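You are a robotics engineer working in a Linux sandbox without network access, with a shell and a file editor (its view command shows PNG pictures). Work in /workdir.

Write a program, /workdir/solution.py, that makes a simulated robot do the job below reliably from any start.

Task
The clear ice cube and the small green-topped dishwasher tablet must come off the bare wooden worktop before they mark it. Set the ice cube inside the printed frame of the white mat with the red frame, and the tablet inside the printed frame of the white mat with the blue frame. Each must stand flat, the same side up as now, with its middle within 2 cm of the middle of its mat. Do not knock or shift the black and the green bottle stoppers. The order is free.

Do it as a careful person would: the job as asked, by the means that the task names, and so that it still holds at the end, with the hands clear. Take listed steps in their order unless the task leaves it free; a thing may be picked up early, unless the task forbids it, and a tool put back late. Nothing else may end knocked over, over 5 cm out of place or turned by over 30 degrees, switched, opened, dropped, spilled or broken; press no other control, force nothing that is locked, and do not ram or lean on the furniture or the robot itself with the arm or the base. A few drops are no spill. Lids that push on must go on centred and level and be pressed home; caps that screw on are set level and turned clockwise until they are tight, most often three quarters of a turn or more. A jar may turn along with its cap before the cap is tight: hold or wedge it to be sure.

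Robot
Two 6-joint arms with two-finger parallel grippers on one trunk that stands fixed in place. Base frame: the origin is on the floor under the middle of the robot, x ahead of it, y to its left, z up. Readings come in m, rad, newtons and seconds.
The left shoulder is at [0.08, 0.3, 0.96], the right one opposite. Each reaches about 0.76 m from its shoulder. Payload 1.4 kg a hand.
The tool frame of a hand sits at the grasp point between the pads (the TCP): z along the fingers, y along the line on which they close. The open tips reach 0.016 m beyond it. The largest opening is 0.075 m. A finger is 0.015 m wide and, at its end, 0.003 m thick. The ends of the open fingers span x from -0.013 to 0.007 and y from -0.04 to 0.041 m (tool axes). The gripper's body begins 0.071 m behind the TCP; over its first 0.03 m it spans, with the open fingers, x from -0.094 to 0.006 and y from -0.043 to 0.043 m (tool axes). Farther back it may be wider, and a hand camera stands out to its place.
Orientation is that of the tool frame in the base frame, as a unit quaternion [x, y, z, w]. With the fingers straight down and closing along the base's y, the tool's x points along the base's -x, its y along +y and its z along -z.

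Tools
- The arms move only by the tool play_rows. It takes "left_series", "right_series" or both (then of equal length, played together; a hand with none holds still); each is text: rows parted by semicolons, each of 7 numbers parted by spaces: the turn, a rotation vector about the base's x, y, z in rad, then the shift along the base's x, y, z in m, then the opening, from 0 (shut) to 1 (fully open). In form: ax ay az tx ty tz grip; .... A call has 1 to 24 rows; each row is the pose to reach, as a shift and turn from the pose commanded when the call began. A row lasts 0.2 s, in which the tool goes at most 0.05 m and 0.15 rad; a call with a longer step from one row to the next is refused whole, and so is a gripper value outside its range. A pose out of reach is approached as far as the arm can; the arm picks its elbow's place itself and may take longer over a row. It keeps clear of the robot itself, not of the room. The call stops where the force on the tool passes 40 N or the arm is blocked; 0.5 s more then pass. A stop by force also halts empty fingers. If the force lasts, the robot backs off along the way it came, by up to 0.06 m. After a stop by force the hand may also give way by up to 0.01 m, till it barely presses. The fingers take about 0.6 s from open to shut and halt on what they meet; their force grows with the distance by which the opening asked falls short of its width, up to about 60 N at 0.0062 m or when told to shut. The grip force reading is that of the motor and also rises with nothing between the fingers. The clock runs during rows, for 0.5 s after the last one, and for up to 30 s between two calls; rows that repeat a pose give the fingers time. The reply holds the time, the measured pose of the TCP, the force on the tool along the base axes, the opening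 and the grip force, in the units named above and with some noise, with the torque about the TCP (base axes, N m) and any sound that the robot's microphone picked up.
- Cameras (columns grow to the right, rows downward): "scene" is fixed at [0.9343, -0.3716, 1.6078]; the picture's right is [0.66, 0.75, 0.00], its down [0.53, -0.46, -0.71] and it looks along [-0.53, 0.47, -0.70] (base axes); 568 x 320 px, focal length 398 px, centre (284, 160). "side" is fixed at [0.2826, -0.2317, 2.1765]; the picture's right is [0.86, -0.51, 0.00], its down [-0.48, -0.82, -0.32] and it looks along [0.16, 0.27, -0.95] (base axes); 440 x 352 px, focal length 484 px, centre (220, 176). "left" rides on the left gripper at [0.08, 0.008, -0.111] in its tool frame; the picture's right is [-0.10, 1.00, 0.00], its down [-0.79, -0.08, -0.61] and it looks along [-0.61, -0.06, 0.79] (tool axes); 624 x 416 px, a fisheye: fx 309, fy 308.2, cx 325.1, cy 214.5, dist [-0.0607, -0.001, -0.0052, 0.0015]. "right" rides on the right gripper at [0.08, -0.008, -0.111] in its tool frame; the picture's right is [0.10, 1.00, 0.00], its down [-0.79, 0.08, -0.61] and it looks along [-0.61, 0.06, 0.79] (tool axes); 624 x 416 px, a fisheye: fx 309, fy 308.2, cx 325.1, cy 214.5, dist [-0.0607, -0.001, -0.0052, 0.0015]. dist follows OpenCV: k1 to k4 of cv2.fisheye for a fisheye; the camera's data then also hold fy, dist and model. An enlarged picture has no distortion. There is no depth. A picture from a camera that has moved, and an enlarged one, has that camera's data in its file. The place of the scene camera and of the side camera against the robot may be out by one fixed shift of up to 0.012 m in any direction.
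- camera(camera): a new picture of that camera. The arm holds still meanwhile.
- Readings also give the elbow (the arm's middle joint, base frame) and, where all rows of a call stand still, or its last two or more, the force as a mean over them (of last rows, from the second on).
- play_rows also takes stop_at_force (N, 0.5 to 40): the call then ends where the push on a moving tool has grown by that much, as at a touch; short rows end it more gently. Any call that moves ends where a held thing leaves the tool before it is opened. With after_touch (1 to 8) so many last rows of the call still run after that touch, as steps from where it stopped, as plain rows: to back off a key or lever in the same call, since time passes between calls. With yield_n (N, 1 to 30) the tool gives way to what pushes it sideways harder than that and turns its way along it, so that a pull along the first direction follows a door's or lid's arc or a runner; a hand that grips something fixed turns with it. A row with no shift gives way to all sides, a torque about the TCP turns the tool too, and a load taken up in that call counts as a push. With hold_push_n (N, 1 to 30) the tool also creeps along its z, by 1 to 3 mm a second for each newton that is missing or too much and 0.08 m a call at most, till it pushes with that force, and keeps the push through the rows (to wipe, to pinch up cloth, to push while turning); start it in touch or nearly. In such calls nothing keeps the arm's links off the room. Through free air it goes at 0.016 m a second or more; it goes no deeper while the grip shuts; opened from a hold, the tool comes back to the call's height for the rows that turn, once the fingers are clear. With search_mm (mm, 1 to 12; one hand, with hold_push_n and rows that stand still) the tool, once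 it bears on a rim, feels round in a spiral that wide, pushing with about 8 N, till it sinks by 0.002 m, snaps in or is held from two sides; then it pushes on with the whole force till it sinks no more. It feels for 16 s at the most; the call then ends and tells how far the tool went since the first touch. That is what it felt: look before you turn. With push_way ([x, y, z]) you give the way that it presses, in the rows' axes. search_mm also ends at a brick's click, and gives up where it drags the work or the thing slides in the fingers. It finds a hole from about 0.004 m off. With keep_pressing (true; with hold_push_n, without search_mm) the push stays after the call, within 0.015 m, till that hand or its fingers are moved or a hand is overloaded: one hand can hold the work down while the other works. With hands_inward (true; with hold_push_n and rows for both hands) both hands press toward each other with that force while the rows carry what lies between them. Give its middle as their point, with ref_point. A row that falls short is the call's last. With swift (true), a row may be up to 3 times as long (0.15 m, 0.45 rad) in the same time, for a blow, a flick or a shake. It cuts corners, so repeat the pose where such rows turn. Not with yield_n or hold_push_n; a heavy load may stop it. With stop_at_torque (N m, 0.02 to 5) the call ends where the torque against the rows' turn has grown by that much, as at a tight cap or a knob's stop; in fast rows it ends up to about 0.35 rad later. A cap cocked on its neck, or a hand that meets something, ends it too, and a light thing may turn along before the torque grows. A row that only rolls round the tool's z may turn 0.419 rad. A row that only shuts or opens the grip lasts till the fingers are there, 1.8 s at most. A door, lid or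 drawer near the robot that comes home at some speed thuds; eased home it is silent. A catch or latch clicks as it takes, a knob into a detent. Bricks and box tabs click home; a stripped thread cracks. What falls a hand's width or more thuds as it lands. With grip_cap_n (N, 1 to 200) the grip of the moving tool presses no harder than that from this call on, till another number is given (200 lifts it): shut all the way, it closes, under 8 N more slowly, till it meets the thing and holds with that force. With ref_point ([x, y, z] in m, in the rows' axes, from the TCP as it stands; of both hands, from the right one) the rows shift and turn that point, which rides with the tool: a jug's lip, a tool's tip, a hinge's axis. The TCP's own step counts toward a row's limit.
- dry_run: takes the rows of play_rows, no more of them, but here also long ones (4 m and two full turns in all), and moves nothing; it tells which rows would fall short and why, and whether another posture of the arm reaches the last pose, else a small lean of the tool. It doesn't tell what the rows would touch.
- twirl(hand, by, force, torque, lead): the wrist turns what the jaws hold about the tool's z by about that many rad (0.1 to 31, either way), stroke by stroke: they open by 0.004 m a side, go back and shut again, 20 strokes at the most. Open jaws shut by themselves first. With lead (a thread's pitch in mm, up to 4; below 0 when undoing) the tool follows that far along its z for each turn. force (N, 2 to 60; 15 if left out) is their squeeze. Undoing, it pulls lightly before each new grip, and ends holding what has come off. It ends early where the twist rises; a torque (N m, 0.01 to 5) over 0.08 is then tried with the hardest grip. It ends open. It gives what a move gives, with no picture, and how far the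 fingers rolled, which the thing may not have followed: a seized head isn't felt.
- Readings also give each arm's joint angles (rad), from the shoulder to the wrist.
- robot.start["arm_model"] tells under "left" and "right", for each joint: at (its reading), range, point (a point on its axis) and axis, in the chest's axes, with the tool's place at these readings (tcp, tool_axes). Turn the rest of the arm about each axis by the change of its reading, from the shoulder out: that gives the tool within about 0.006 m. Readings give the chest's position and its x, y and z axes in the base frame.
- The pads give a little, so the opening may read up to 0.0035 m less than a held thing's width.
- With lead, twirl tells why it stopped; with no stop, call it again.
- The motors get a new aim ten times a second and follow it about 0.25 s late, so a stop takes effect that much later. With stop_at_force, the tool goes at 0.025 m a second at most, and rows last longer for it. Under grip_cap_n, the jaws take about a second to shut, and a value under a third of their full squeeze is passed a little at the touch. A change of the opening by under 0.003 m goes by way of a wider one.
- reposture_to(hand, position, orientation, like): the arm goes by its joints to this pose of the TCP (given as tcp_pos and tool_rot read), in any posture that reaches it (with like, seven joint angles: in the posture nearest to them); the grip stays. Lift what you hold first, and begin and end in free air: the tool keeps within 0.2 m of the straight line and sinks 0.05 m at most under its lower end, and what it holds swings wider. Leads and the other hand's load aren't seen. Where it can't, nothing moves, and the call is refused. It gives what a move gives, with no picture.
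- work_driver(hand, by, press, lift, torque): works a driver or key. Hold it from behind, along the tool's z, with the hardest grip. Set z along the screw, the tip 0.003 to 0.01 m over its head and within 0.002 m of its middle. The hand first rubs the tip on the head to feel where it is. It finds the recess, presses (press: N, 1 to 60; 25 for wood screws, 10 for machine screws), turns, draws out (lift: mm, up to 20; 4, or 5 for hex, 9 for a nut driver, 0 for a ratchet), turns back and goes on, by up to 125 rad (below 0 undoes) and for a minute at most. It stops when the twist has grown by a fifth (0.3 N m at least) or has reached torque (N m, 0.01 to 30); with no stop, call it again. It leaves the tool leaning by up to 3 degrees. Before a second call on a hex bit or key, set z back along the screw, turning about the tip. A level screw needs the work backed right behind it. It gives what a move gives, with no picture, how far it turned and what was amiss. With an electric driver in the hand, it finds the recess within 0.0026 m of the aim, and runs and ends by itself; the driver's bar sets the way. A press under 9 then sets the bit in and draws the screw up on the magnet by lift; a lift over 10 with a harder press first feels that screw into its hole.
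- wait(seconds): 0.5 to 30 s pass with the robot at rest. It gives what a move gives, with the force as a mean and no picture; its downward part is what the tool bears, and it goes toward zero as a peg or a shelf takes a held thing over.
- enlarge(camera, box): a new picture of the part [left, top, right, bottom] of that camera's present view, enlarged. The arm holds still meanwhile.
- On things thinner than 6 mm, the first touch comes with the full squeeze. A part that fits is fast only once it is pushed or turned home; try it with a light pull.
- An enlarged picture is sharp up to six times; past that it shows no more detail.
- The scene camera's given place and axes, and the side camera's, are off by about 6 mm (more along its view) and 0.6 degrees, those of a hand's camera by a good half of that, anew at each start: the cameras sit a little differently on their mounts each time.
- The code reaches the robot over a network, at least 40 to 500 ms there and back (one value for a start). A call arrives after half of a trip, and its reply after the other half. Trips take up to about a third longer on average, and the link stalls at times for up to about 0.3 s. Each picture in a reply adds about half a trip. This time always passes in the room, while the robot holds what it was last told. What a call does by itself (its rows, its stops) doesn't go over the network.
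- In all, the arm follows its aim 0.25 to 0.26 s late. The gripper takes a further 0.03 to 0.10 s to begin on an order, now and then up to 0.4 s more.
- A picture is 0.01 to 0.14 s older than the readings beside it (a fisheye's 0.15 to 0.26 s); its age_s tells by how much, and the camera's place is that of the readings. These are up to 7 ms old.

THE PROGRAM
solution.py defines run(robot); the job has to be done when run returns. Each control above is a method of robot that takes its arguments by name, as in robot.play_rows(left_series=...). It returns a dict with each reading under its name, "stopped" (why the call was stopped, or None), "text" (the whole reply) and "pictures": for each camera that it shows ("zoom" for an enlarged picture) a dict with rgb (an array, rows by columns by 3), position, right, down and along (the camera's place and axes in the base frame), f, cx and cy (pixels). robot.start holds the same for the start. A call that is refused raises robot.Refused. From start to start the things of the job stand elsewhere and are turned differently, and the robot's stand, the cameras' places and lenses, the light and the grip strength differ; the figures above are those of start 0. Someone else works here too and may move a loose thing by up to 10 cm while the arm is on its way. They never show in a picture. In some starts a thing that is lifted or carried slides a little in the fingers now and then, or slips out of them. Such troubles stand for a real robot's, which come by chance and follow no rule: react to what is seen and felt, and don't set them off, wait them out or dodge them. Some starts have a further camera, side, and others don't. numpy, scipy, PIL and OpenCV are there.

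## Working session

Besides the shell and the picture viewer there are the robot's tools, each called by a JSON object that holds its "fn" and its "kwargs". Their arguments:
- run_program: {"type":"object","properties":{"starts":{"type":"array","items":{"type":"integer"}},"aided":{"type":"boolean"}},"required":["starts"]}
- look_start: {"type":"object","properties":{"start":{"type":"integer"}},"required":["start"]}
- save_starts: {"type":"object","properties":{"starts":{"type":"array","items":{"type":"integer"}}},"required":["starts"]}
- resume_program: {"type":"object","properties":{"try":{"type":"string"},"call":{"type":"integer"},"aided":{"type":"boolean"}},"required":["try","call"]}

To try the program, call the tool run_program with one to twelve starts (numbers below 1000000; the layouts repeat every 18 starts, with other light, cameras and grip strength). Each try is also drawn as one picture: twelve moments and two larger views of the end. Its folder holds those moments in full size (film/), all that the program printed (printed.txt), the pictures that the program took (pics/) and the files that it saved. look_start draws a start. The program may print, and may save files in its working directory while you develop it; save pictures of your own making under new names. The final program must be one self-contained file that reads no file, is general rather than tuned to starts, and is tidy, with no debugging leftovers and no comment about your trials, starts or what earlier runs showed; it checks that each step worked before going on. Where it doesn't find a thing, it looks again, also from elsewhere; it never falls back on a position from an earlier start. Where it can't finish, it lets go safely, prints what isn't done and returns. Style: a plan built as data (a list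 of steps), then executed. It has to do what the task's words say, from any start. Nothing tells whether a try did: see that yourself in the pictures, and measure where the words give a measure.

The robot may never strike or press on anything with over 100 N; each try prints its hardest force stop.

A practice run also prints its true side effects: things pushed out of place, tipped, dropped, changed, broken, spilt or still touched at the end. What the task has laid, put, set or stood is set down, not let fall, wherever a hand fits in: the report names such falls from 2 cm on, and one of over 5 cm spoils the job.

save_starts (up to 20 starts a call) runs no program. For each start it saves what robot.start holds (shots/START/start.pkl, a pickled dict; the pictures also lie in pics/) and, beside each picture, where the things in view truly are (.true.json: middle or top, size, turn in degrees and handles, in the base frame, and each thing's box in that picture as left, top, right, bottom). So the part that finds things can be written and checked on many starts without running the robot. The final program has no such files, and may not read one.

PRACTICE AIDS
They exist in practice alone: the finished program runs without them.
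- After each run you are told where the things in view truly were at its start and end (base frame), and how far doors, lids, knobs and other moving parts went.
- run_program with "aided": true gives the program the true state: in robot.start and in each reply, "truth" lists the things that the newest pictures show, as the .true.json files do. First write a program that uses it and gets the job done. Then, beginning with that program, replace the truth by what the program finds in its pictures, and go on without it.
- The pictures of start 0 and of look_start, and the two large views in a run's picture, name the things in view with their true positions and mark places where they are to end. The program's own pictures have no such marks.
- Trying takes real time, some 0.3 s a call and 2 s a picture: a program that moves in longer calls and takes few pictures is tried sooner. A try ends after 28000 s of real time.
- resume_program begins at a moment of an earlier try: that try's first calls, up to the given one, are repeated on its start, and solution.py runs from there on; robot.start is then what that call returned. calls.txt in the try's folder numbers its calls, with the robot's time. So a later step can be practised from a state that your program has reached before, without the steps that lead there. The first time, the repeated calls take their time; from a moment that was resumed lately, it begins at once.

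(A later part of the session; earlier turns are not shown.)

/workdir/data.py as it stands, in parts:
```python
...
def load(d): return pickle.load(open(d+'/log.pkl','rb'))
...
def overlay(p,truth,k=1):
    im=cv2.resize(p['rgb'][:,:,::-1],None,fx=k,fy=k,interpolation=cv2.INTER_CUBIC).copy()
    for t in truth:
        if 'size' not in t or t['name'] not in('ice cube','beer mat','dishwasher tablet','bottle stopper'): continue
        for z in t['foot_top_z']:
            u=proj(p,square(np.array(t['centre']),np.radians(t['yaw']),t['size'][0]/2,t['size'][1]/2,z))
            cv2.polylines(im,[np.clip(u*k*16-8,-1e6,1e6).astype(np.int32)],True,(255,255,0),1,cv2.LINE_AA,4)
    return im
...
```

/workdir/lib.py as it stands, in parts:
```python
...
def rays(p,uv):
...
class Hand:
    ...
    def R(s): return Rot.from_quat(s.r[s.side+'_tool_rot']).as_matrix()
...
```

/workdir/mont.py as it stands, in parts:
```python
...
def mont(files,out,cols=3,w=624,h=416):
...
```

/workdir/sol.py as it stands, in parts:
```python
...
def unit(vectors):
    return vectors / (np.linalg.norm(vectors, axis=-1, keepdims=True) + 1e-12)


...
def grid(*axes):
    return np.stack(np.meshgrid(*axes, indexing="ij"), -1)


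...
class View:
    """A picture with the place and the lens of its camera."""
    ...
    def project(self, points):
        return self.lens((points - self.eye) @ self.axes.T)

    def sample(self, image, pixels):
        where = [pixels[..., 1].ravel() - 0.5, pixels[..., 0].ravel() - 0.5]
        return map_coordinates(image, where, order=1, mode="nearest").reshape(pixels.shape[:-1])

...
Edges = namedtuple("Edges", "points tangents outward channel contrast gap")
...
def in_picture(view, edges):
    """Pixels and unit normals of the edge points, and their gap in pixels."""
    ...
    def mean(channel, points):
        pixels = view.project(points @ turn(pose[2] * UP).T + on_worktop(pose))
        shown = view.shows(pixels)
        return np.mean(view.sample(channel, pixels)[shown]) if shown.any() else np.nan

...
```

```bash
cd /workdir; cat lib.py data.py solution.py mont.py
```

```text
import numpy as np, cv2, pickle, json
from scipy.spatial.transform import Rotation as Rot
Z=np.array([0,0,1.0])
def unit(v): return v/np.linalg.norm(v)
def tool_frame(heading,lean):
    ch,sh,c,s=np.cos(heading),np.sin(heading),np.cos(lean),np.sin(lean)
    return np.array([[-c*ch,-sh,s*ch],[-c*sh,ch,s*sh],[-s,0,-c]])
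class Model:
    def __init__(s,start,side):
        m=start['arm_model'][side]; s.m=m
        s.c=np.array(start['chest position'])
        s.P=np.array(m['point'])+s.c; s.A=np.array(m['axis']); s.q0=np.array(m['at']); s.lim=np.array(m['range'])
        s.tcp=np.array(m['tcp'])+s.c; s.R=Rot.from_matrix(np.array(m['tool_axes']).T).as_matrix()
    def fk(s,q):
        R=np.eye(3);t=np.zeros(3)
        for i in range(7):
            if i==2: continue
            r=Rot.from_rotvec(unit(s.A[i])*(q[i]-s.q0[i])).as_matrix()
            t=t+R@(s.P[i]-r@s.P[i]); R=R@r
        return R@s.tcp+t,R@s.R
def rays(p,uv):
    uv=np.asarray(uv,float)
    x=(uv[...,0]-p['cx'])/p['f']; y=(uv[...,1]-p['cy'])/p.get('fy',p['f'])
    if p.get('model')=='fisheye':
        r=np.hypot(x,y)+1e-12; t=r.copy(); k=p['dist']
        for _ in range(12):
            t2=t*t; t=r/(1+t2*(k[0]+t2*(k[1]+t2*(k[2]+t2*k[3]))))
        d=np.stack([x/r*np.sin(t),y/r*np.sin(t),np.cos(t)],-1)
    else:
        d=np.stack([x,y,np.ones_like(x)],-1); d/=np.linalg.norm(d,axis=-1,keepdims=True)
    return d@np.array([p['right'],p['down'],p['along']])
def proj(p,X):
    d=(np.asarray(X,float)-p['position'])@np.array([p['right'],p['down'],p['along']]).T
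    if p.get('model')=='fisheye':
        r=np.hypot(d[...,0],d[...,1])+1e-12; t=np.arctan2(r,d[...,2]); k=p['dist']; t2=t*t
        s=t*(1+t2*(k[0]+t2*(k[1]+t2*(k[2]+t2*k[3]))))/r
    else: s=1/np.maximum(d[...,2],1e-6)
    return np.stack([p['cx']+p['f']*d[...,0]*s,p['cy']+p.get('fy',p['f'])*d[...,1]*s],-1)
class Hand:
    def __init__(s,robot,side,log): s.robot=robot;s.side=side;s.r=robot.start;s.grip=1.0;s.log=log
    @property
    def pos(s): return np.array(s.r[s.side+'_tcp_pos'])
    @property
    def R(s): return Rot.from_quat(s.r[s.side+'_tool_rot']).as_matrix()
    def go(s,pos=None,R=None,grip=None,step=0.03,hold=1,**kw):
        dp=np.zeros(3) if pos is None else np.array(pos)-s.pos
        dr=np.zeros(3) if R is None else Rot.from_matrix(R@s.R.T).as_rotvec()
        return s.rel(dp,dr,grip,step,hold,**kw)
    def rel(s,dp,dr=np.zeros(3),grip=None,step=0.03,hold=1,**kw):
        if grip is not None: s.grip=grip
        dp=np.array(dp,float);dr=np.array(dr,float)
        n=int(min(24-hold,max(1,np.ceil(max(np.linalg.norm(dp)/step,np.linalg.norm(dr)/0.12)))))
        rows=[np.r_[dr*min(i,n)/n,dp*min(i,n)/n,s.grip] for i in range(1,n+1+hold)]
        s.r=s.robot.play_rows(**{s.side+'_series':'; '.join(' '.join('%.5f'%v for v in r) for r in rows)},**kw)
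        s.log.append(('move',s.side,s.r))
        return s.r
    def show(s,tag=''):
        R=s.R; 
        print(tag,s.r['time'],'pos',s.pos,'lean %.1f head %.1f roll %.1f'%(np.degrees(np.arccos(-R[2,2])),np.degrees(np.arctan2(-R[0,1],R[1,1])),np.degrees(np.arcsin(R[2,1]))),'F',s.r[s.side+'_ft_force'],'w',s.r[s.side+'_gripper_width'],s.r[s.side+'_gripper_force'],'q',s.r[s.side+'_joint angles'],s.r['stopped'])
    def pic(s,cam=None,tag=''):
        r=s.robot.camera(camera=cam or s.side); s.log.append(('pic',cam or s.side,r,s.r,tag)); return r['pictures'][cam or s.side]
    def zoom(s,cam,X,k):
        p=s.robot.start['pictures'][cam]; h,w=p['rgb'].shape[:2]
        u=proj(p,X); l=int(np.clip(u[0]-w/k/2,0,w-w/k)); t=int(np.clip(u[1]-h/k/2,0,h-h/k))
        r=s.robot.enlarge(camera=cam,box=[l,t,int(l+w/k),int(t+h/k)]); s.log.append(('zoom',cam,r,s.r,'')); return r['pictures']['zoom']

class Kin:
    """closed-form joints for the arm"""
    def __init__(s,start,side):
        m=start['arm_model'][side]; c=np.array(start['chest position'])
        P=np.array(m['point'])+c; A=np.array(m['axis']); s.q0=np.array(m['at']); s.lim=np.array(m['range'])
        R=np.array(m['tool_axes']).T; tcp=np.array(m['tcp'])+c
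        s.base=P[0]; s.sh_r=np.hypot(*(P[1]-P[0])[:2]); s.sh_z=P[1][2]
        s.l1=np.linalg.norm(P[3]-P[1]); s.l2=np.linalg.norm(P[4]-P[3])
        W=P[6]+A[6]*((P[5]-P[6])@A[6]); s.l3=np.linalg.norm(W-P[4]); s.w=R.T@(W-tcp)
    def ik(s,p,R):
        W=p+R@s.w; d=W-s.base; hd=np.arctan2(d[1],d[0]); e=np.array([np.cos(hd),np.sin(hd),0]); n=np.cross(Z,e)
        z=R[:,2]; swing=np.arcsin(z@n); pitch=np.arctan2(z@e,-z[2])
        r=np.hypot(d[0],d[1])-s.sh_r-s.l3*np.sin(pitch); h=W[2]+s.l3*np.cos(pitch)-s.sh_z
        D=np.hypot(r,h); a=-np.cos(pitch)*e-np.sin(pitch)*Z
        roll=np.arctan2(np.cross(a,R[:,0])@z,a@R[:,0])
        c=np.clip((D*D+s.l2**2-s.l1**2)/(2*D*s.l2),-1,1)
        fore=np.arctan2(h,r)-np.arccos(c)
        return dict(slack=s.l1+s.l2-D,hd=hd,swing=swing,roll=roll,bend=fore+np.pi/2-pitch)
from lib import *
import glob
def load(d): return pickle.load(open(d+'/log.pkl','rb'))
def thing(r,name): 
    return [t for t in r['truth'] if t['name']==name]
def ortho(p,x0,x1,y0,y1,res,z=0.91):
    g=np.stack(np.meshgrid(np.arange(x0,x1,res),np.arange(y0,y1,res),indexing='ij'),-1); g=np.concatenate([g,np.full(g.shape[:2]+(1,),z)],-1)
    u=(proj(p,g)-0.5).astype(np.float32); h,w=p['rgb'].shape[:2]
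    return cv2.remap(p['rgb'],u[...,0],u[...,1],cv2.INTER_LINEAR),(u[...,0]>1)&(u[...,0]<w-2)&(u[...,1]>1)&(u[...,1]<h-2)
def mosaic(ps,*a,**k):
    out=None
    for p in ps:
        im,ok=ortho(p,*a,**k)
        if out is None: out=np.zeros_like(im)
        out[ok]=im[ok]
    return out
def square(c,yaw,a,b,z,n=8):
    t=np.linspace(-1,1,n,endpoint=False); o=np.ones(n)
    P=np.concatenate([np.c_[t*a,-b*o],np.c_[a*o,t*b],np.c_[-t*a,b*o],np.c_[-a*o,-t*b]])
    cs,sn=np.cos(yaw),np.sin(yaw)
    return np.c_[P@np.array([[cs,sn],[-sn,cs]])+c[:2],np.full(len(P),z)]
def overlay(p,truth,k=1):
    im=cv2.resize(p['rgb'][:,:,::-1],None,fx=k,fy=k,interpolation=cv2.INTER_CUBIC).copy()
    for t in truth:
        if 'size' not in t or t['name'] not in('ice cube','beer mat','dishwasher tablet','bottle stopper'): continue
        for z in t['foot_top_z']:
            u=proj(p,square(np.array(t['centre']),np.radians(t['yaw']),t['size'][0]/2,t['size'][1]/2,z))
            cv2.polylines(im,[np.clip(u*k*16-8,-1e6,1e6).astype(np.int32)],True,(255,255,0),1,cv2.LINE_AA,4)
    return im
def big(base,tiles,k=3):
    p=dict(base); h,w=base['rgb'].shape[:2]
    p['rgb']=cv2.resize(base['rgb'],None,fx=k,fy=k,interpolation=cv2.INTER_CUBIC)
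    for a in('f','cx','cy'): p[a]=base[a]*k
    for t in tiles:
        s=p['f']/t['f']; M=np.array([[s,0,p['cx']-t['cx']*s+(s-1)/2],[0,s,p['cy']-t['cy']*s+(s-1)/2]])
        cv2.warpAffine(t['rgb'],M,(w*k,h*k),dst=p['rgb'],flags=cv2.INTER_CUBIC,borderMode=cv2.BORDER_TRANSPARENT)
    return p
def truth(tr):
    out={}; mats=sorted([t for t in tr if t['name']=='beer mat'],key=lambda t:-t['centre'][1]); st=[t for t in tr if t['name']=='bottle stopper']
    P=lambda t:np.array([*t['centre'][:2],np.radians(t['yaw'])])
    for t in tr:
        if t['name']=='ice cube': out['ice cube']=P(t)
        if t['name']=='dishwasher tablet': out['tablet']=P(t)
    if len(mats)==2: out['red-framed mat'],out['blue-framed mat']=map(P,mats)
    if len(st)==2: out['black stopper'],out['green stopper']=map(P,st)
    return out
import sys; sys.path.insert(0,'/workdir')
from lib import *
def strip(r):
    r=dict(r); return r
def tiles(p,k=3.0):
    h,w=p['rgb'].shape[:2]; side=int(w/k)
    g=np.stack(np.meshgrid(np.arange(0.35,0.88,0.02),np.arange(-0.62,0.45,0.02),[0.92]),-1).reshape(-1,3)
    g=g[np.minimum(np.hypot(g[:,0]-0.06,g[:,1]-0.3),np.hypot(g[:,0]-0.06,g[:,1]+0.3))<0.8]
    u=proj(p,g); u=u[(u[:,0]>0)&(u[:,0]<w)&(u[:,1]>0)&(u[:,1]<h)]
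    lo=u.min(0);hi=u.max(0); out=[]
    n=np.ceil((hi-lo-25)/(side-25)).astype(int)
    for a in np.linspace(lo[0],hi[0]-side,n[0]):
        for b in np.linspace(lo[1],hi[1]-side,n[1]):
            l=int(np.clip(a,0,w-side));t=int(np.clip(b,0,h-side))
            if ((u>[l+12,t+12])&(u<[l+side-12,t+side-12])).all(1).sum()>3: out.append([l,t,l+side,t+side])
    return out
def run(robot):
    log=[]; d=np.radians; s=robot.start
    H={a:Hand(robot,a,log) for a in('left','right')}; K={a:Kin(s,a) for a in H}
    log.append(('start',s))
    tr=s['truth']; T=[t for t in tr if t['name'] in('ice cube','dishwasher tablet','beer mat')]
    ice=[t for t in tr if t['name']=='ice cube'][0]
    for cam in('scene','side'):
        for b in tiles(s['pictures'][cam]):
            log.append(('tile',cam,robot.enlarge(camera=cam,box=b)))
        H['left'].zoom(cam,ice['centre'],6)
    for a,h in H.items():
        mine=[t for t in T if (np.hypot(*(t['centre'][:2]-K['left'].base[:2]))<np.hypot(*(t['centre'][:2]-K['right'].base[:2])))==(a=='left')]
        if not mine: continue
        p0,R0=h.pos,h.R
        up=p0.copy(); up[2]=max(up[2],1.0); up[0]-=0.02*(p0[2]<0.95)
        h.go(up)
        for t in mine:
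            c=np.array(t['centre']); v=c-K[a].base; hd=np.arctan2(v[1],v[0]); r=min(np.hypot(*v[:2]),0.69); e=np.array([np.cos(hd),np.sin(hd),0])
            c=K[a].base+e*r; c[2]=0.93
            for lean in range(30,54,2):
                if K[a].ik(c,tool_frame(hd,d(lean)))['slack']>0.01: break
            R=tool_frame(hd,d(lean))
            hi=c-0.05*e+0.09*Z; lo=c-0.025*e+0.04*Z
            for p in (hi,lo):
                h.go(p,R,hold=2); h.show(t['name']); im=h.pic(tag=t['name'])
                if t['name']=='ice cube':
                    u=proj(im,t['centre']); l=int(np.clip(u[0]-100,0,424)); tp=int(np.clip(u[1]-100,0,216))
                    log.append(('handzoom',a,robot.enlarge(camera=a,box=[l,tp,l+200,tp+200]),h.r))
            h.go(hi,R)
        h.go(up,R0); h.go(p0,R0)
    pickle.dump(log,open('log.pkl','wb'))
import sys,cv2,numpy as np,glob
def mont(files,out,cols=3,w=624,h=416):
    ims=[]
    for f in files:
        im=cv2.imread(f) if isinstance(f,str) else f
        k=min(w/im.shape[1],h/im.shape[0]); im=cv2.resize(im,None,fx=k,fy=k,interpolation=cv2.INTER_AREA if k<1 else cv2.INTER_CUBIC)
        c=np.zeros((h,w,3),np.uint8); c[:im.shape[0],:im.shape[1]]=im[:h,:w]
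        if isinstance(f,str): cv2.putText(c,f.split('/')[-1],(5,15),0,0.5,(0,255,255),1)
        ims.append(c)
    while len(ims)%cols: ims.append(np.zeros((h,w,3),np.uint8))
    cv2.imwrite(out,np.vstack([np.hstack(ims[i:i+cols]) for i in range(0,len(ims),cols)]))
if __name__=='__main__': mont(sys.argv[2:],'v/a.png',int(sys.argv[1]))
```

View /workdir/start0/pics/000_scene.png

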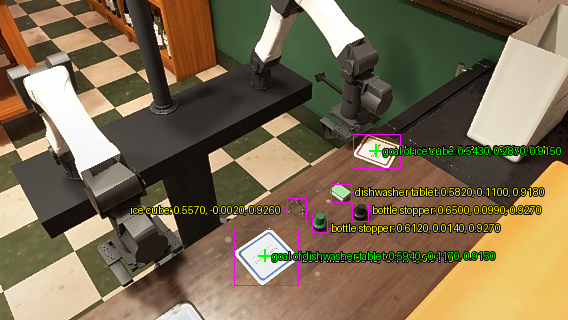

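```bash
cd /workdir; cat > t_show.py <<'E'
from data import *
from mont import mont
import sys
ims=[]
for n in (1,4):
    L=load(f'runs/006_start{n}')
    for e in L:
        if e[0]=='pic':
            p=e[2]['pictures'][e[1]]
            ims.append(overlay(p,e[2]['truth']))
mont(ims[:8]+ims[8:9],'v/a.png',3)
E
python3 t_show.py
```

```text
(no output)
```

View /workdir/v/a.png

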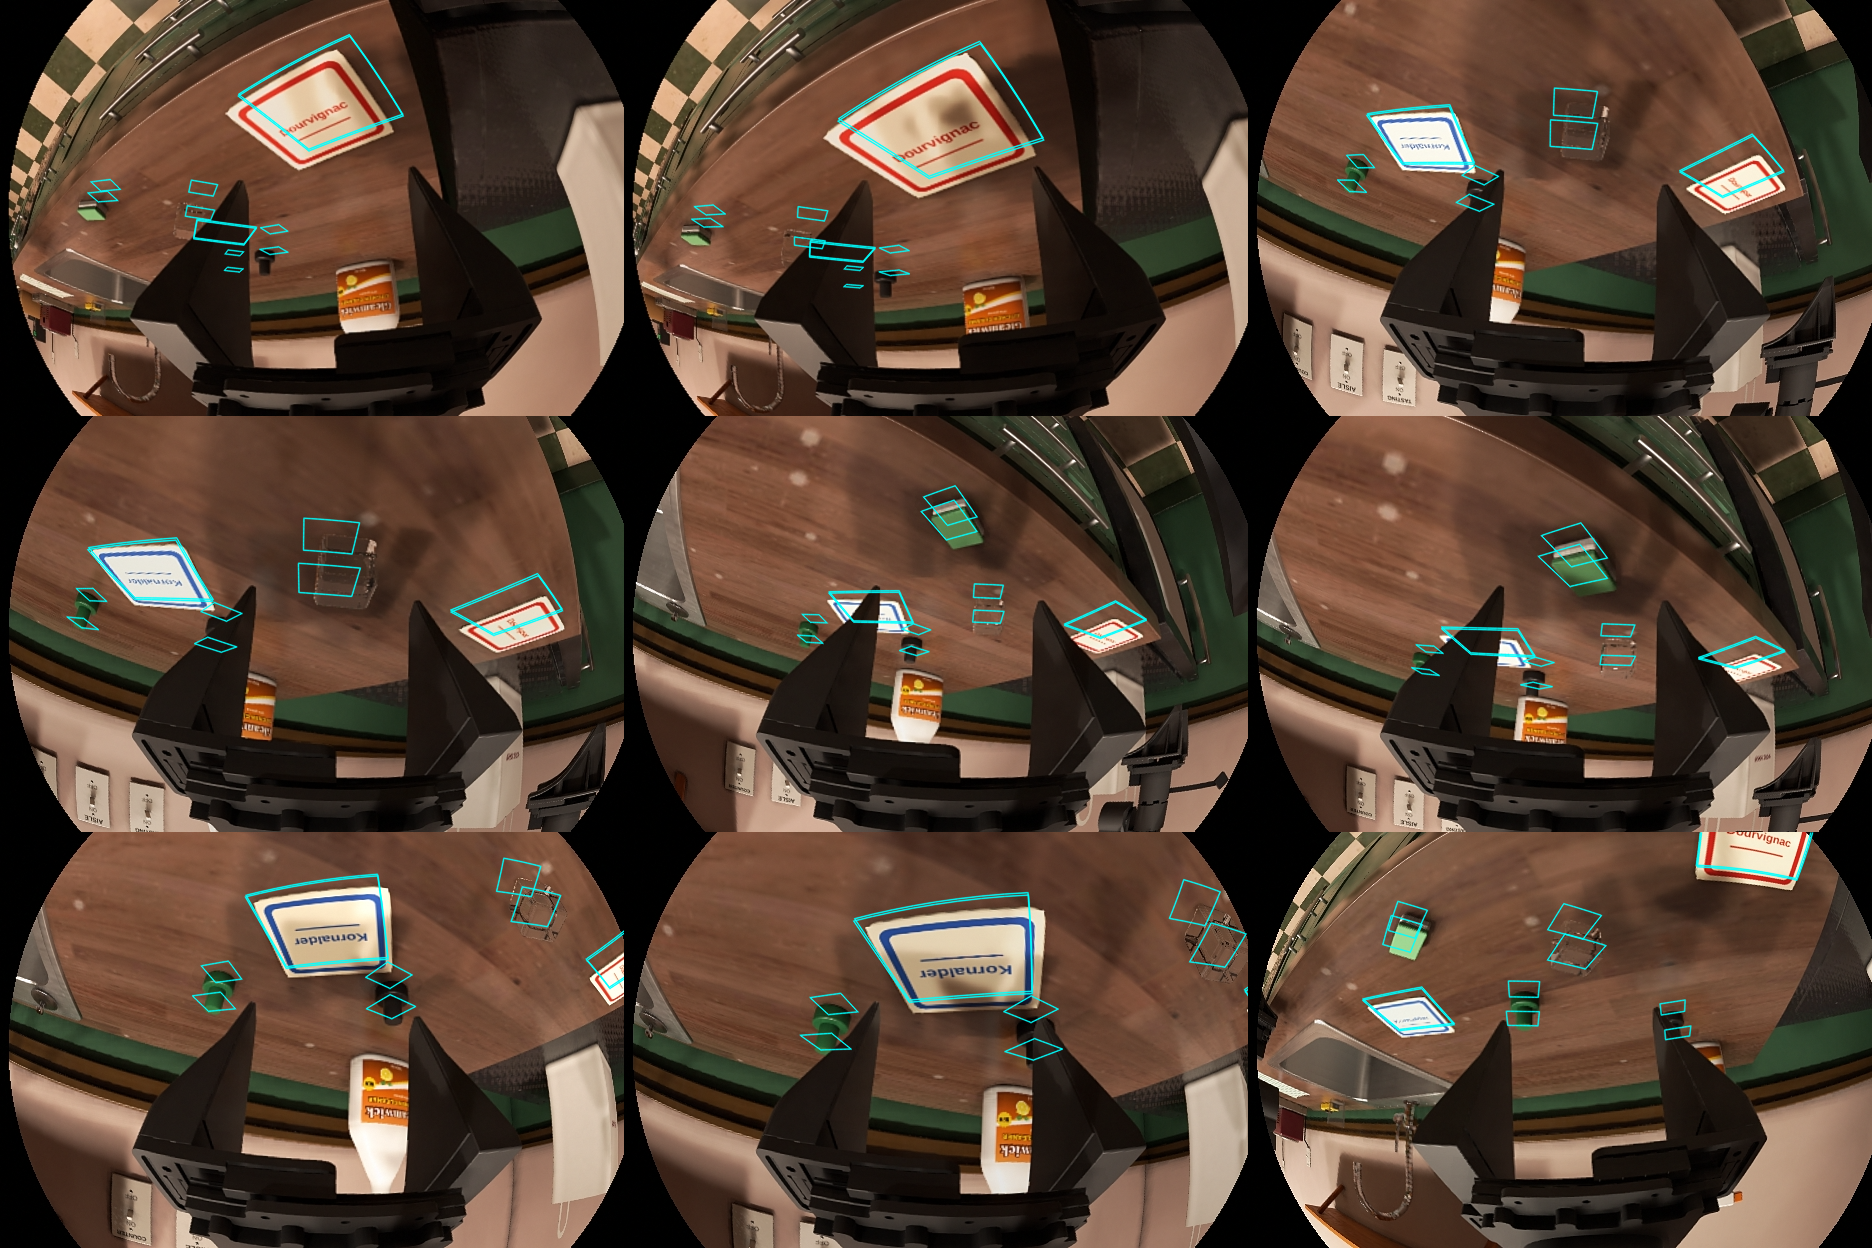

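```bash
cd /workdir; cat > t_fing.py <<'E'
from data import *
import sol
from sol import View
np.set_printoptions(precision=4,suppress=True,linewidth=160)
L=load('runs/004_start3')
e=[e for e in L if e[0]=='pic'][1]
p=e[2]['pictures'][e[1]]; r=e[3]; side=e[1]
tcp=np.array(r[side+'_tcp_pos']);R=Rot.from_quat(r[side+'_tool_rot']).as_matrix()
eye=R.T@(np.array(p['position'])-tcp); print(side,eye,r[side+'_gripper_width'])
def back(uv,axis,val,off=np.zeros(3)):
    d=rays(p,np.array(uv,float))@R; o=eye+off
    t=(val-o[axis])/d[:,axis]; return o+t[:,None]*d
for off in ([0,0,0],[0.0,-0.0025,0.0]):
    off=np.array(off)
    print('inner-',back([(250,183),(256,200),(258,280),(260,353),(206,298)],1,-0.0375,off))
    print('inner+',back([(410,170),(406,185),(412,250),(420,313),(461,281)],1,0.0375,off))
    print('outer-',back([(250,183),(226,216),(158,294),(151,312)],0,0.0065,off))
    print('outer+',back([(410,170),(440,205),(504,264),(526,311)],0,0.0065,off))
im=cv2.resize(np.clip((p['rgb'][150:416,120:560,::-1]/255.)**0.55*255,0,255).astype(np.uint8),None,fx=3.5,fy=3.5,interpolation=cv2.INTER_CUBIC)
cv2.imwrite('v/a.png',im)
E
python3 t_fing.py
```

```text
left [ 0.081   0.0086 -0.1113] 0.0752
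inner- [[ 0.0038 -0.0375  0.02  ]
 [-0.0086 -0.0375  0.0223]
 [-0.0358 -0.0375 -0.0108]
 [-0.0558 -0.0375 -0.0437]
 [ 0.0075 -0.0375 -0.0557]]
inner+ [[ 0.0176  0.0375 -0.0034]
 [ 0.0067  0.0375  0.002 ]
 [-0.0141  0.0375 -0.018 ]
 [-0.0263  0.0375 -0.0435]
 [ 0.0211  0.0375 -0.0656]]
outer- [[ 0.0065 -0.0359  0.0154]
 [ 0.0065 -0.0417 -0.0104]
 [ 0.0065 -0.0591 -0.0541]
 [ 0.0065 -0.0591 -0.0624]]
outer+ [[ 0.0065  0.0426  0.0154]
 [ 0.0065  0.0488 -0.0142]
 [ 0.0065  0.0633 -0.0502]
 [ 0.0065  0.0635 -0.071 ]]
inner- [[ 0.008  -0.0375  0.0129]
 [-0.0037 -0.0375  0.015 ]
 [-0.0295 -0.0375 -0.0162]
 [-0.0483 -0.0375 -0.0474]
 [ 0.0115 -0.0375 -0.0587]]
inner+ [[ 0.0121  0.0375  0.0059]
 [ 0.0003  0.0375  0.0118]
 [-0.0224  0.0375 -0.01  ]
 [-0.0356  0.0375 -0.0377]
 [ 0.016   0.0375 -0.0617]]
outer- [[ 0.0065 -0.0384  0.0154]
 [ 0.0065 -0.0442 -0.0104]
 [ 0.0065 -0.0616 -0.0541]
 [ 0.0065 -0.0616 -0.0624]]
outer+ [[ 0.0065  0.0401  0.0154]
 [ 0.0065  0.0463 -0.0142]
 [ 0.0065  0.0608 -0.0502]
 [ 0.0065  0.061  -0.071 ]]
```

View /workdir/v/a.png

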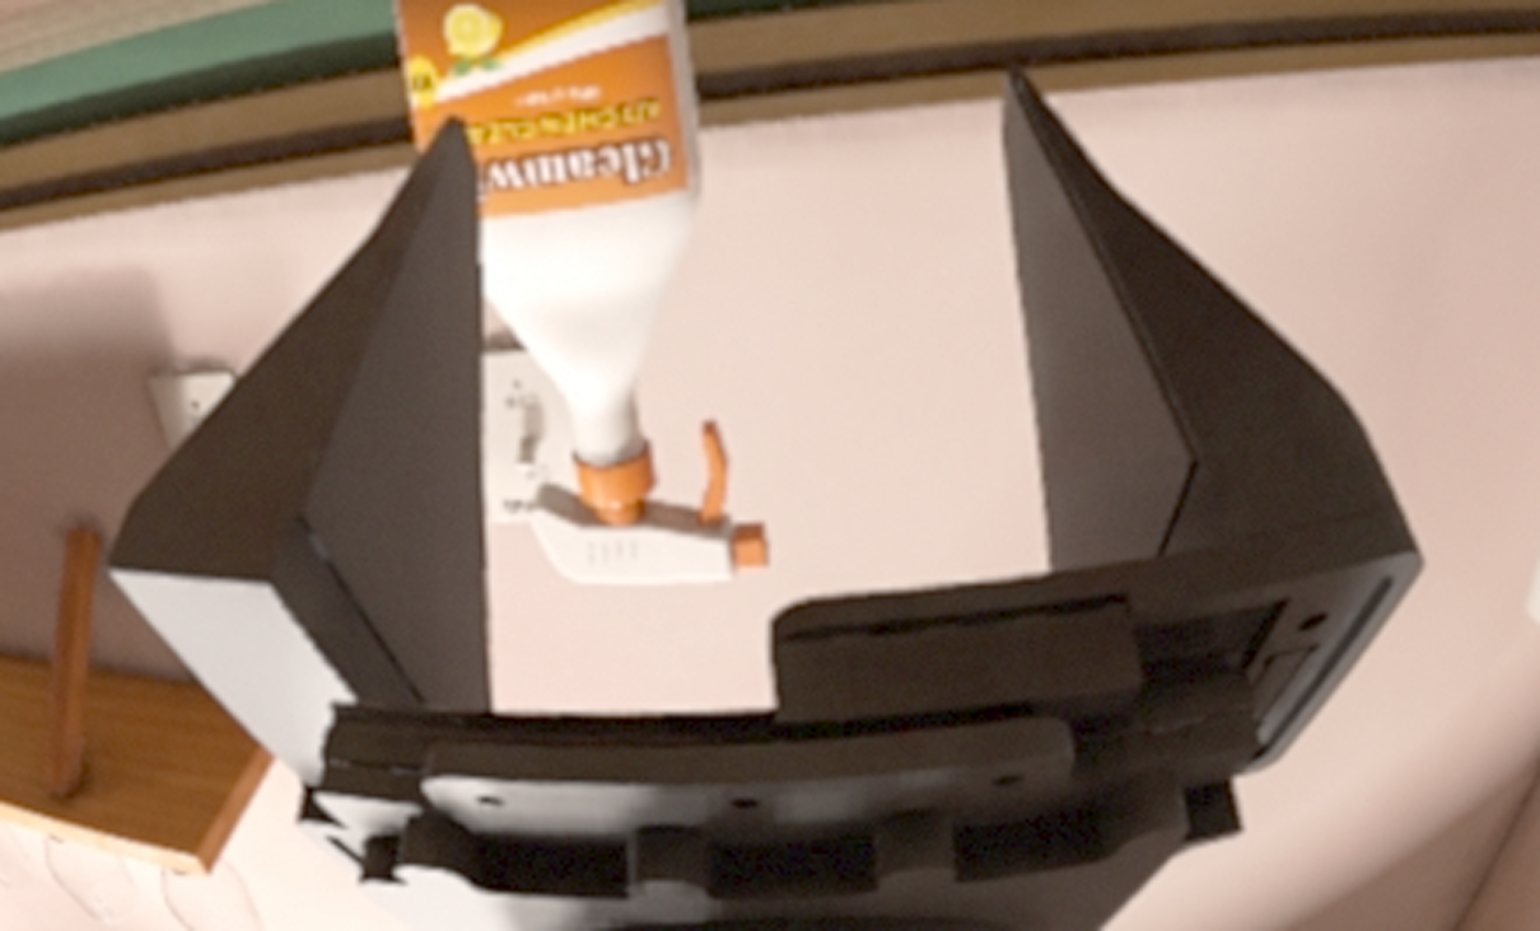

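```bash
cd /workdir; cat > t_fing.py <<'E'
from data import *
import sol
from sol import *
np.set_printoptions(precision=4,suppress=True,linewidth=160)
INNER=np.array([(-0.004,0,0.014),(-0.014,0,0.002),(-0.025,0,-0.013),(-0.034,0,-0.032)])
OUTER=np.array([(0.0065,0.0022,0.015),(0.0065,0.0077,-0.012),(0.0065,0.0155,-0.032),(0.0065,0.0225,-0.050)])
def model(w):
    P=[];T=[];O=[];idx=[]
    for s in(1,-1):
        for k,(line,out) in enumerate(((INNER,-1),(OUTER,1))):
            l=(line+[0,w/2,0])*[1,s,1]
            for j,(a,b) in enumerate(zip(l,l[1:])):
                for t in np.linspace(0.1,0.9,5):
                    P.append(a+t*(b-a));T.append(unit(b-a));O.append([0,s*out,0]);idx.append((k,j,t))
    return np.array(P),np.array(T),np.array(O,float),idx
def local(p,r,side):
    tcp=np.array(r[side+'_tcp_pos']);R=Rot.from_quat(r[side+'_tool_rot']).as_matrix()
    v=View(p); v.eye=R.T@(v.eye-tcp); v.axes=v.axes@R; return v
def fit(views,w=0.075):
    P,T,O,idx=model(w); v=views[0]; eye0=v.eye.copy()
    e=Edges(P,T,O,'light',1,0.001)
    px,n,g=in_picture(v,e)
    G=grid(np.arange(-10,11,1),np.arange(-10,11,1),np.arange(-16,17,1.5)).reshape(-1,3)*1e-3@v.axes
    pp=v.project(P-G[:,None])
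    sc=sum(np.tanh((x.sample(x.light,pp+2*n)-x.sample(x.light,pp-2*n))/0.4).mean(-1) for x in views)/len(views)
    off=G[sc.argmax()].copy()
    for it in range(4):
        v.eye=eye0+off; px,n,g=in_picture(v,e)
        o=np.arange(-4,4.01,0.25)[:,None,None]
        resp=sum((x.sample(x.rgb[...,0],px+(o+.8)*n)-x.sample(x.rgb[...,0],px+(o-.8)*n))/ (x.sample(x.rgb[...,0],px+(o+3)*n)+15) for x in views)/len(views)
        res=o.ravel()[resp.argmax(0)]; wt=(resp.max(0)>0.15)/(1+(res/1.0)**2)
        J=np.stack([np.sum((v.project(P-1e-4*a)-px)*n,-1)/1e-4 for a in np.eye(3)],-1)
        off+=np.linalg.solve(J.T@(J*wt[:,None])+np.eye(3)/0.01**2,J.T@(wt*res))
    v.eye=eye0
    return off,sc.max(),np.where(resp.max(0)>0.15,res,np.nan),n,g,v.axes@off
if __name__=='__main__':
  RES=[];OFF=[]
  for n in range(9):
    L=load(f'runs/006_start{n}'); s=L[0][1]
    for side in('left','right'):
        vs=[local(e[2]['pictures'][side],e[3],side) for e in L if e[0]=='pic' and e[1]==side]
        if not vs: continue
        v0=local(s['pictures'][side],s,side)
        for v in vs: v.eye=v0.eye.copy(); v.axes=v0.axes
        off,sc,res,nn,g,oc=fit(vs); o1=fit([v0]); o2=fit(vs[:1])
        print(n,side,v0.eye,off*1e3,'%.2f'%sc,'rms %.2f'%np.sqrt(np.nanmean(res**2)),'| start',(o1[0]-off)*1e3,'%.2f'%o1[1],'| first',(o2[0]-off)*1e3,'%.2f'%o2[1])
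        RES.append(res);OFF.append(off)
  print(np.nanmean(RES,0).reshape(4,-1).round(1)); print(np.mean(OFF,0)*1e3,np.std(OFF,0)*1e3)
  OFF=[];OC=[]
  for d in sorted(glob.glob('shots/*/start.pkl')):
    s=pickle.load(open(d,'rb'))
    for side in('left','right'):
        o=fit([local(s['pictures'][side],s,side)])
        if o[1]>0.6: OFF.append(o[0]);OC.append(o[5])
  print(len(OFF),np.mean(OFF,0)*1e3,np.std(OFF,0)*1e3,np.mean(OC,0)*1e3,np.std(OC,0)*1e3)
E
time python3 t_fing.py
```

```text
0 left [ 0.0811  0.0068 -0.1107] [ 1.4046 -0.5392 -3.9434] 0.85 rms 0.45 | start [12.5141  3.0397 -0.6872] 0.29 | first [-0.0002 -0.0152 -0.0384] 0.76
0 right [ 0.081  -0.0086 -0.1113] [ 3.5824  2.3072 -1.6927] 0.83 rms 0.53 | start [-4.8795  0.3072 -8.3049] 0.24 | first [-0.0329  0.0067  0.0653] 0.75
1 left [ 0.0798  0.0069 -0.1105] [-5.4614 -0.1188  5.9248] 0.89 rms 0.62 | start [ 0.1421  0.1181 -0.6608] 0.61 | first [-0.0497 -0.0082 -0.0488] 0.90
1 right [ 0.0801 -0.0083 -0.1112] [-1.988  -4.1011  2.9929] 0.86 rms 0.60 | start [-0.017   0.0198 -0.0781] 0.71 | first [-0.0927 -0.0181  0.1504] 0.88
2 left [ 0.0801  0.0067 -0.1105] [ 0.023   1.2327 -4.8086] 0.77 rms 0.56 | start [18.0647  5.0478 -3.3771] 0.26 | first [ 0.0285 -0.0468 -0.0072] 0.87
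2 right [ 0.0806 -0.0086 -0.1115] [ 1.717  -2.7629 -0.74  ] 0.74 rms 0.68 | start [-0.2885  0.1728 -0.6383] 0.25 | first [-0.0566 -0.0023 -0.0572] 0.71
3 left [ 0.0813  0.009  -0.1106] [-0.1696 -3.583  -1.8646] 0.82 rms 0.49 | start [-0.3148 -0.5535  2.1459] 0.36 | first [ 0.0572  0.0078 -0.2389] 0.81
3 right [ 0.0804 -0.0072 -0.1112] [ 0.2201 -1.2194  0.0389] 0.72 rms 0.68 | start [-0.0235  0.0111  0.0096] 0.67 | first [-0.1119 -0.0058 -0.0609] 0.72
4 left [ 0.081   0.0066 -0.1105] [ 5.8106 -2.2505 -7.3258] 0.86 rms 0.49 | start [-9.8265 -5.1326 17.8145] 0.27 | first [-0.0322 -0.0281 -0.1504] 0.78
4 right [ 0.0814 -0.0085 -0.1113] [ 3.0811  1.7499 -0.9014] 0.76 rms 0.67 | start [-4.014   0.328  -6.5618] 0.29 | first [-0.035   0.0272  0.0482] 0.79
5 left [ 0.0793  0.0076 -0.1107] [ 5.7713 -0.8122 -7.2401] 0.86 rms 0.48 | start [-16.8399  -7.5772  20.4042] 0.26 | first [-0.0083 -0.0137  0.0769] 0.92
5 right [ 0.0799 -0.0082 -0.1118] [ 1.7052 -0.2361 -2.1716] 0.78 rms 0.53 | start [7.2696 0.2306 9.9971] 0.32 | first [-0.0899 -0.0111  0.0394] 0.89
6 left [ 0.0804  0.0073 -0.1109] [-0.2616  4.6691 -6.1817] 0.80 rms 0.56 | start [ 0.1342  0.1388 -1.3518] 0.48 | first [-0.1205 -0.0462  0.1693] 0.75
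6 right [ 0.0809 -0.0083 -0.111 ] [1.9287 1.9572 0.4901] 0.75 rms 0.62 | start [-0.023  0.067  0.227] 0.66 | first [-0.0708  0.0455  0.0102] 0.77
7 left [ 0.0798  0.0081 -0.1108] [ 4.6089  1.6118 -5.8729] 0.83 rms 0.74 | start [-7.3738 -2.9698  4.3038] 0.23 | first [-0.0359 -0.0286  0.0144] 0.94
7 right [ 0.0799 -0.0077 -0.111 ] [-3.7176 -1.8482  3.776 ] 0.84 rms 0.63 | start [18.0965  4.2687 -9.8078] 0.25 | first [ 0.0284  0.0125 -0.087 ] 0.80
8 right [ 0.0803 -0.0072 -0.1112] [-2.3895  2.436  -0.2869] 0.87 rms 0.57 | start [ 0.0212  0.0684 -0.2182] 0.66 | first [ 0.0381 -0.0272 -0.1878] 0.82
[[-0.2 -0.1  0.   0.   0.   0.1  0.2  0.1 -0.1 -0.3 -0.2 -0.1  0.3  0.6  1. ]
 [ 0.4  0.3  0.1 -0.1 -0.4 -0.7 -0.5 -0.4 -0.2  0.   0.1  0.4  0.6  0.8  1. ]
 [-0.4 -0.1 -0.2 -0.   0.1  0.2  0.2 -0.  -0.1 -0.3 -0.4 -0.1  0.3  0.5  0.6]
 [ 0.5  0.2 -0.  -0.2 -0.5 -0.8 -0.7 -0.5 -0.2 -0.1  0.   0.2  0.4  0.5  0.8]]
[ 0.9332 -0.0887 -1.7533] [3.0759 2.329  3.728 ]
18 [ 0.2152  0.088  -0.2075] [2.4736 2.5165 2.8267] [ 0.0951 -0.0465 -0.2979] [2.5396 1.189  3.5463]
real	0m16.196s
user	0m14.649s
sys	0m1.696s
```

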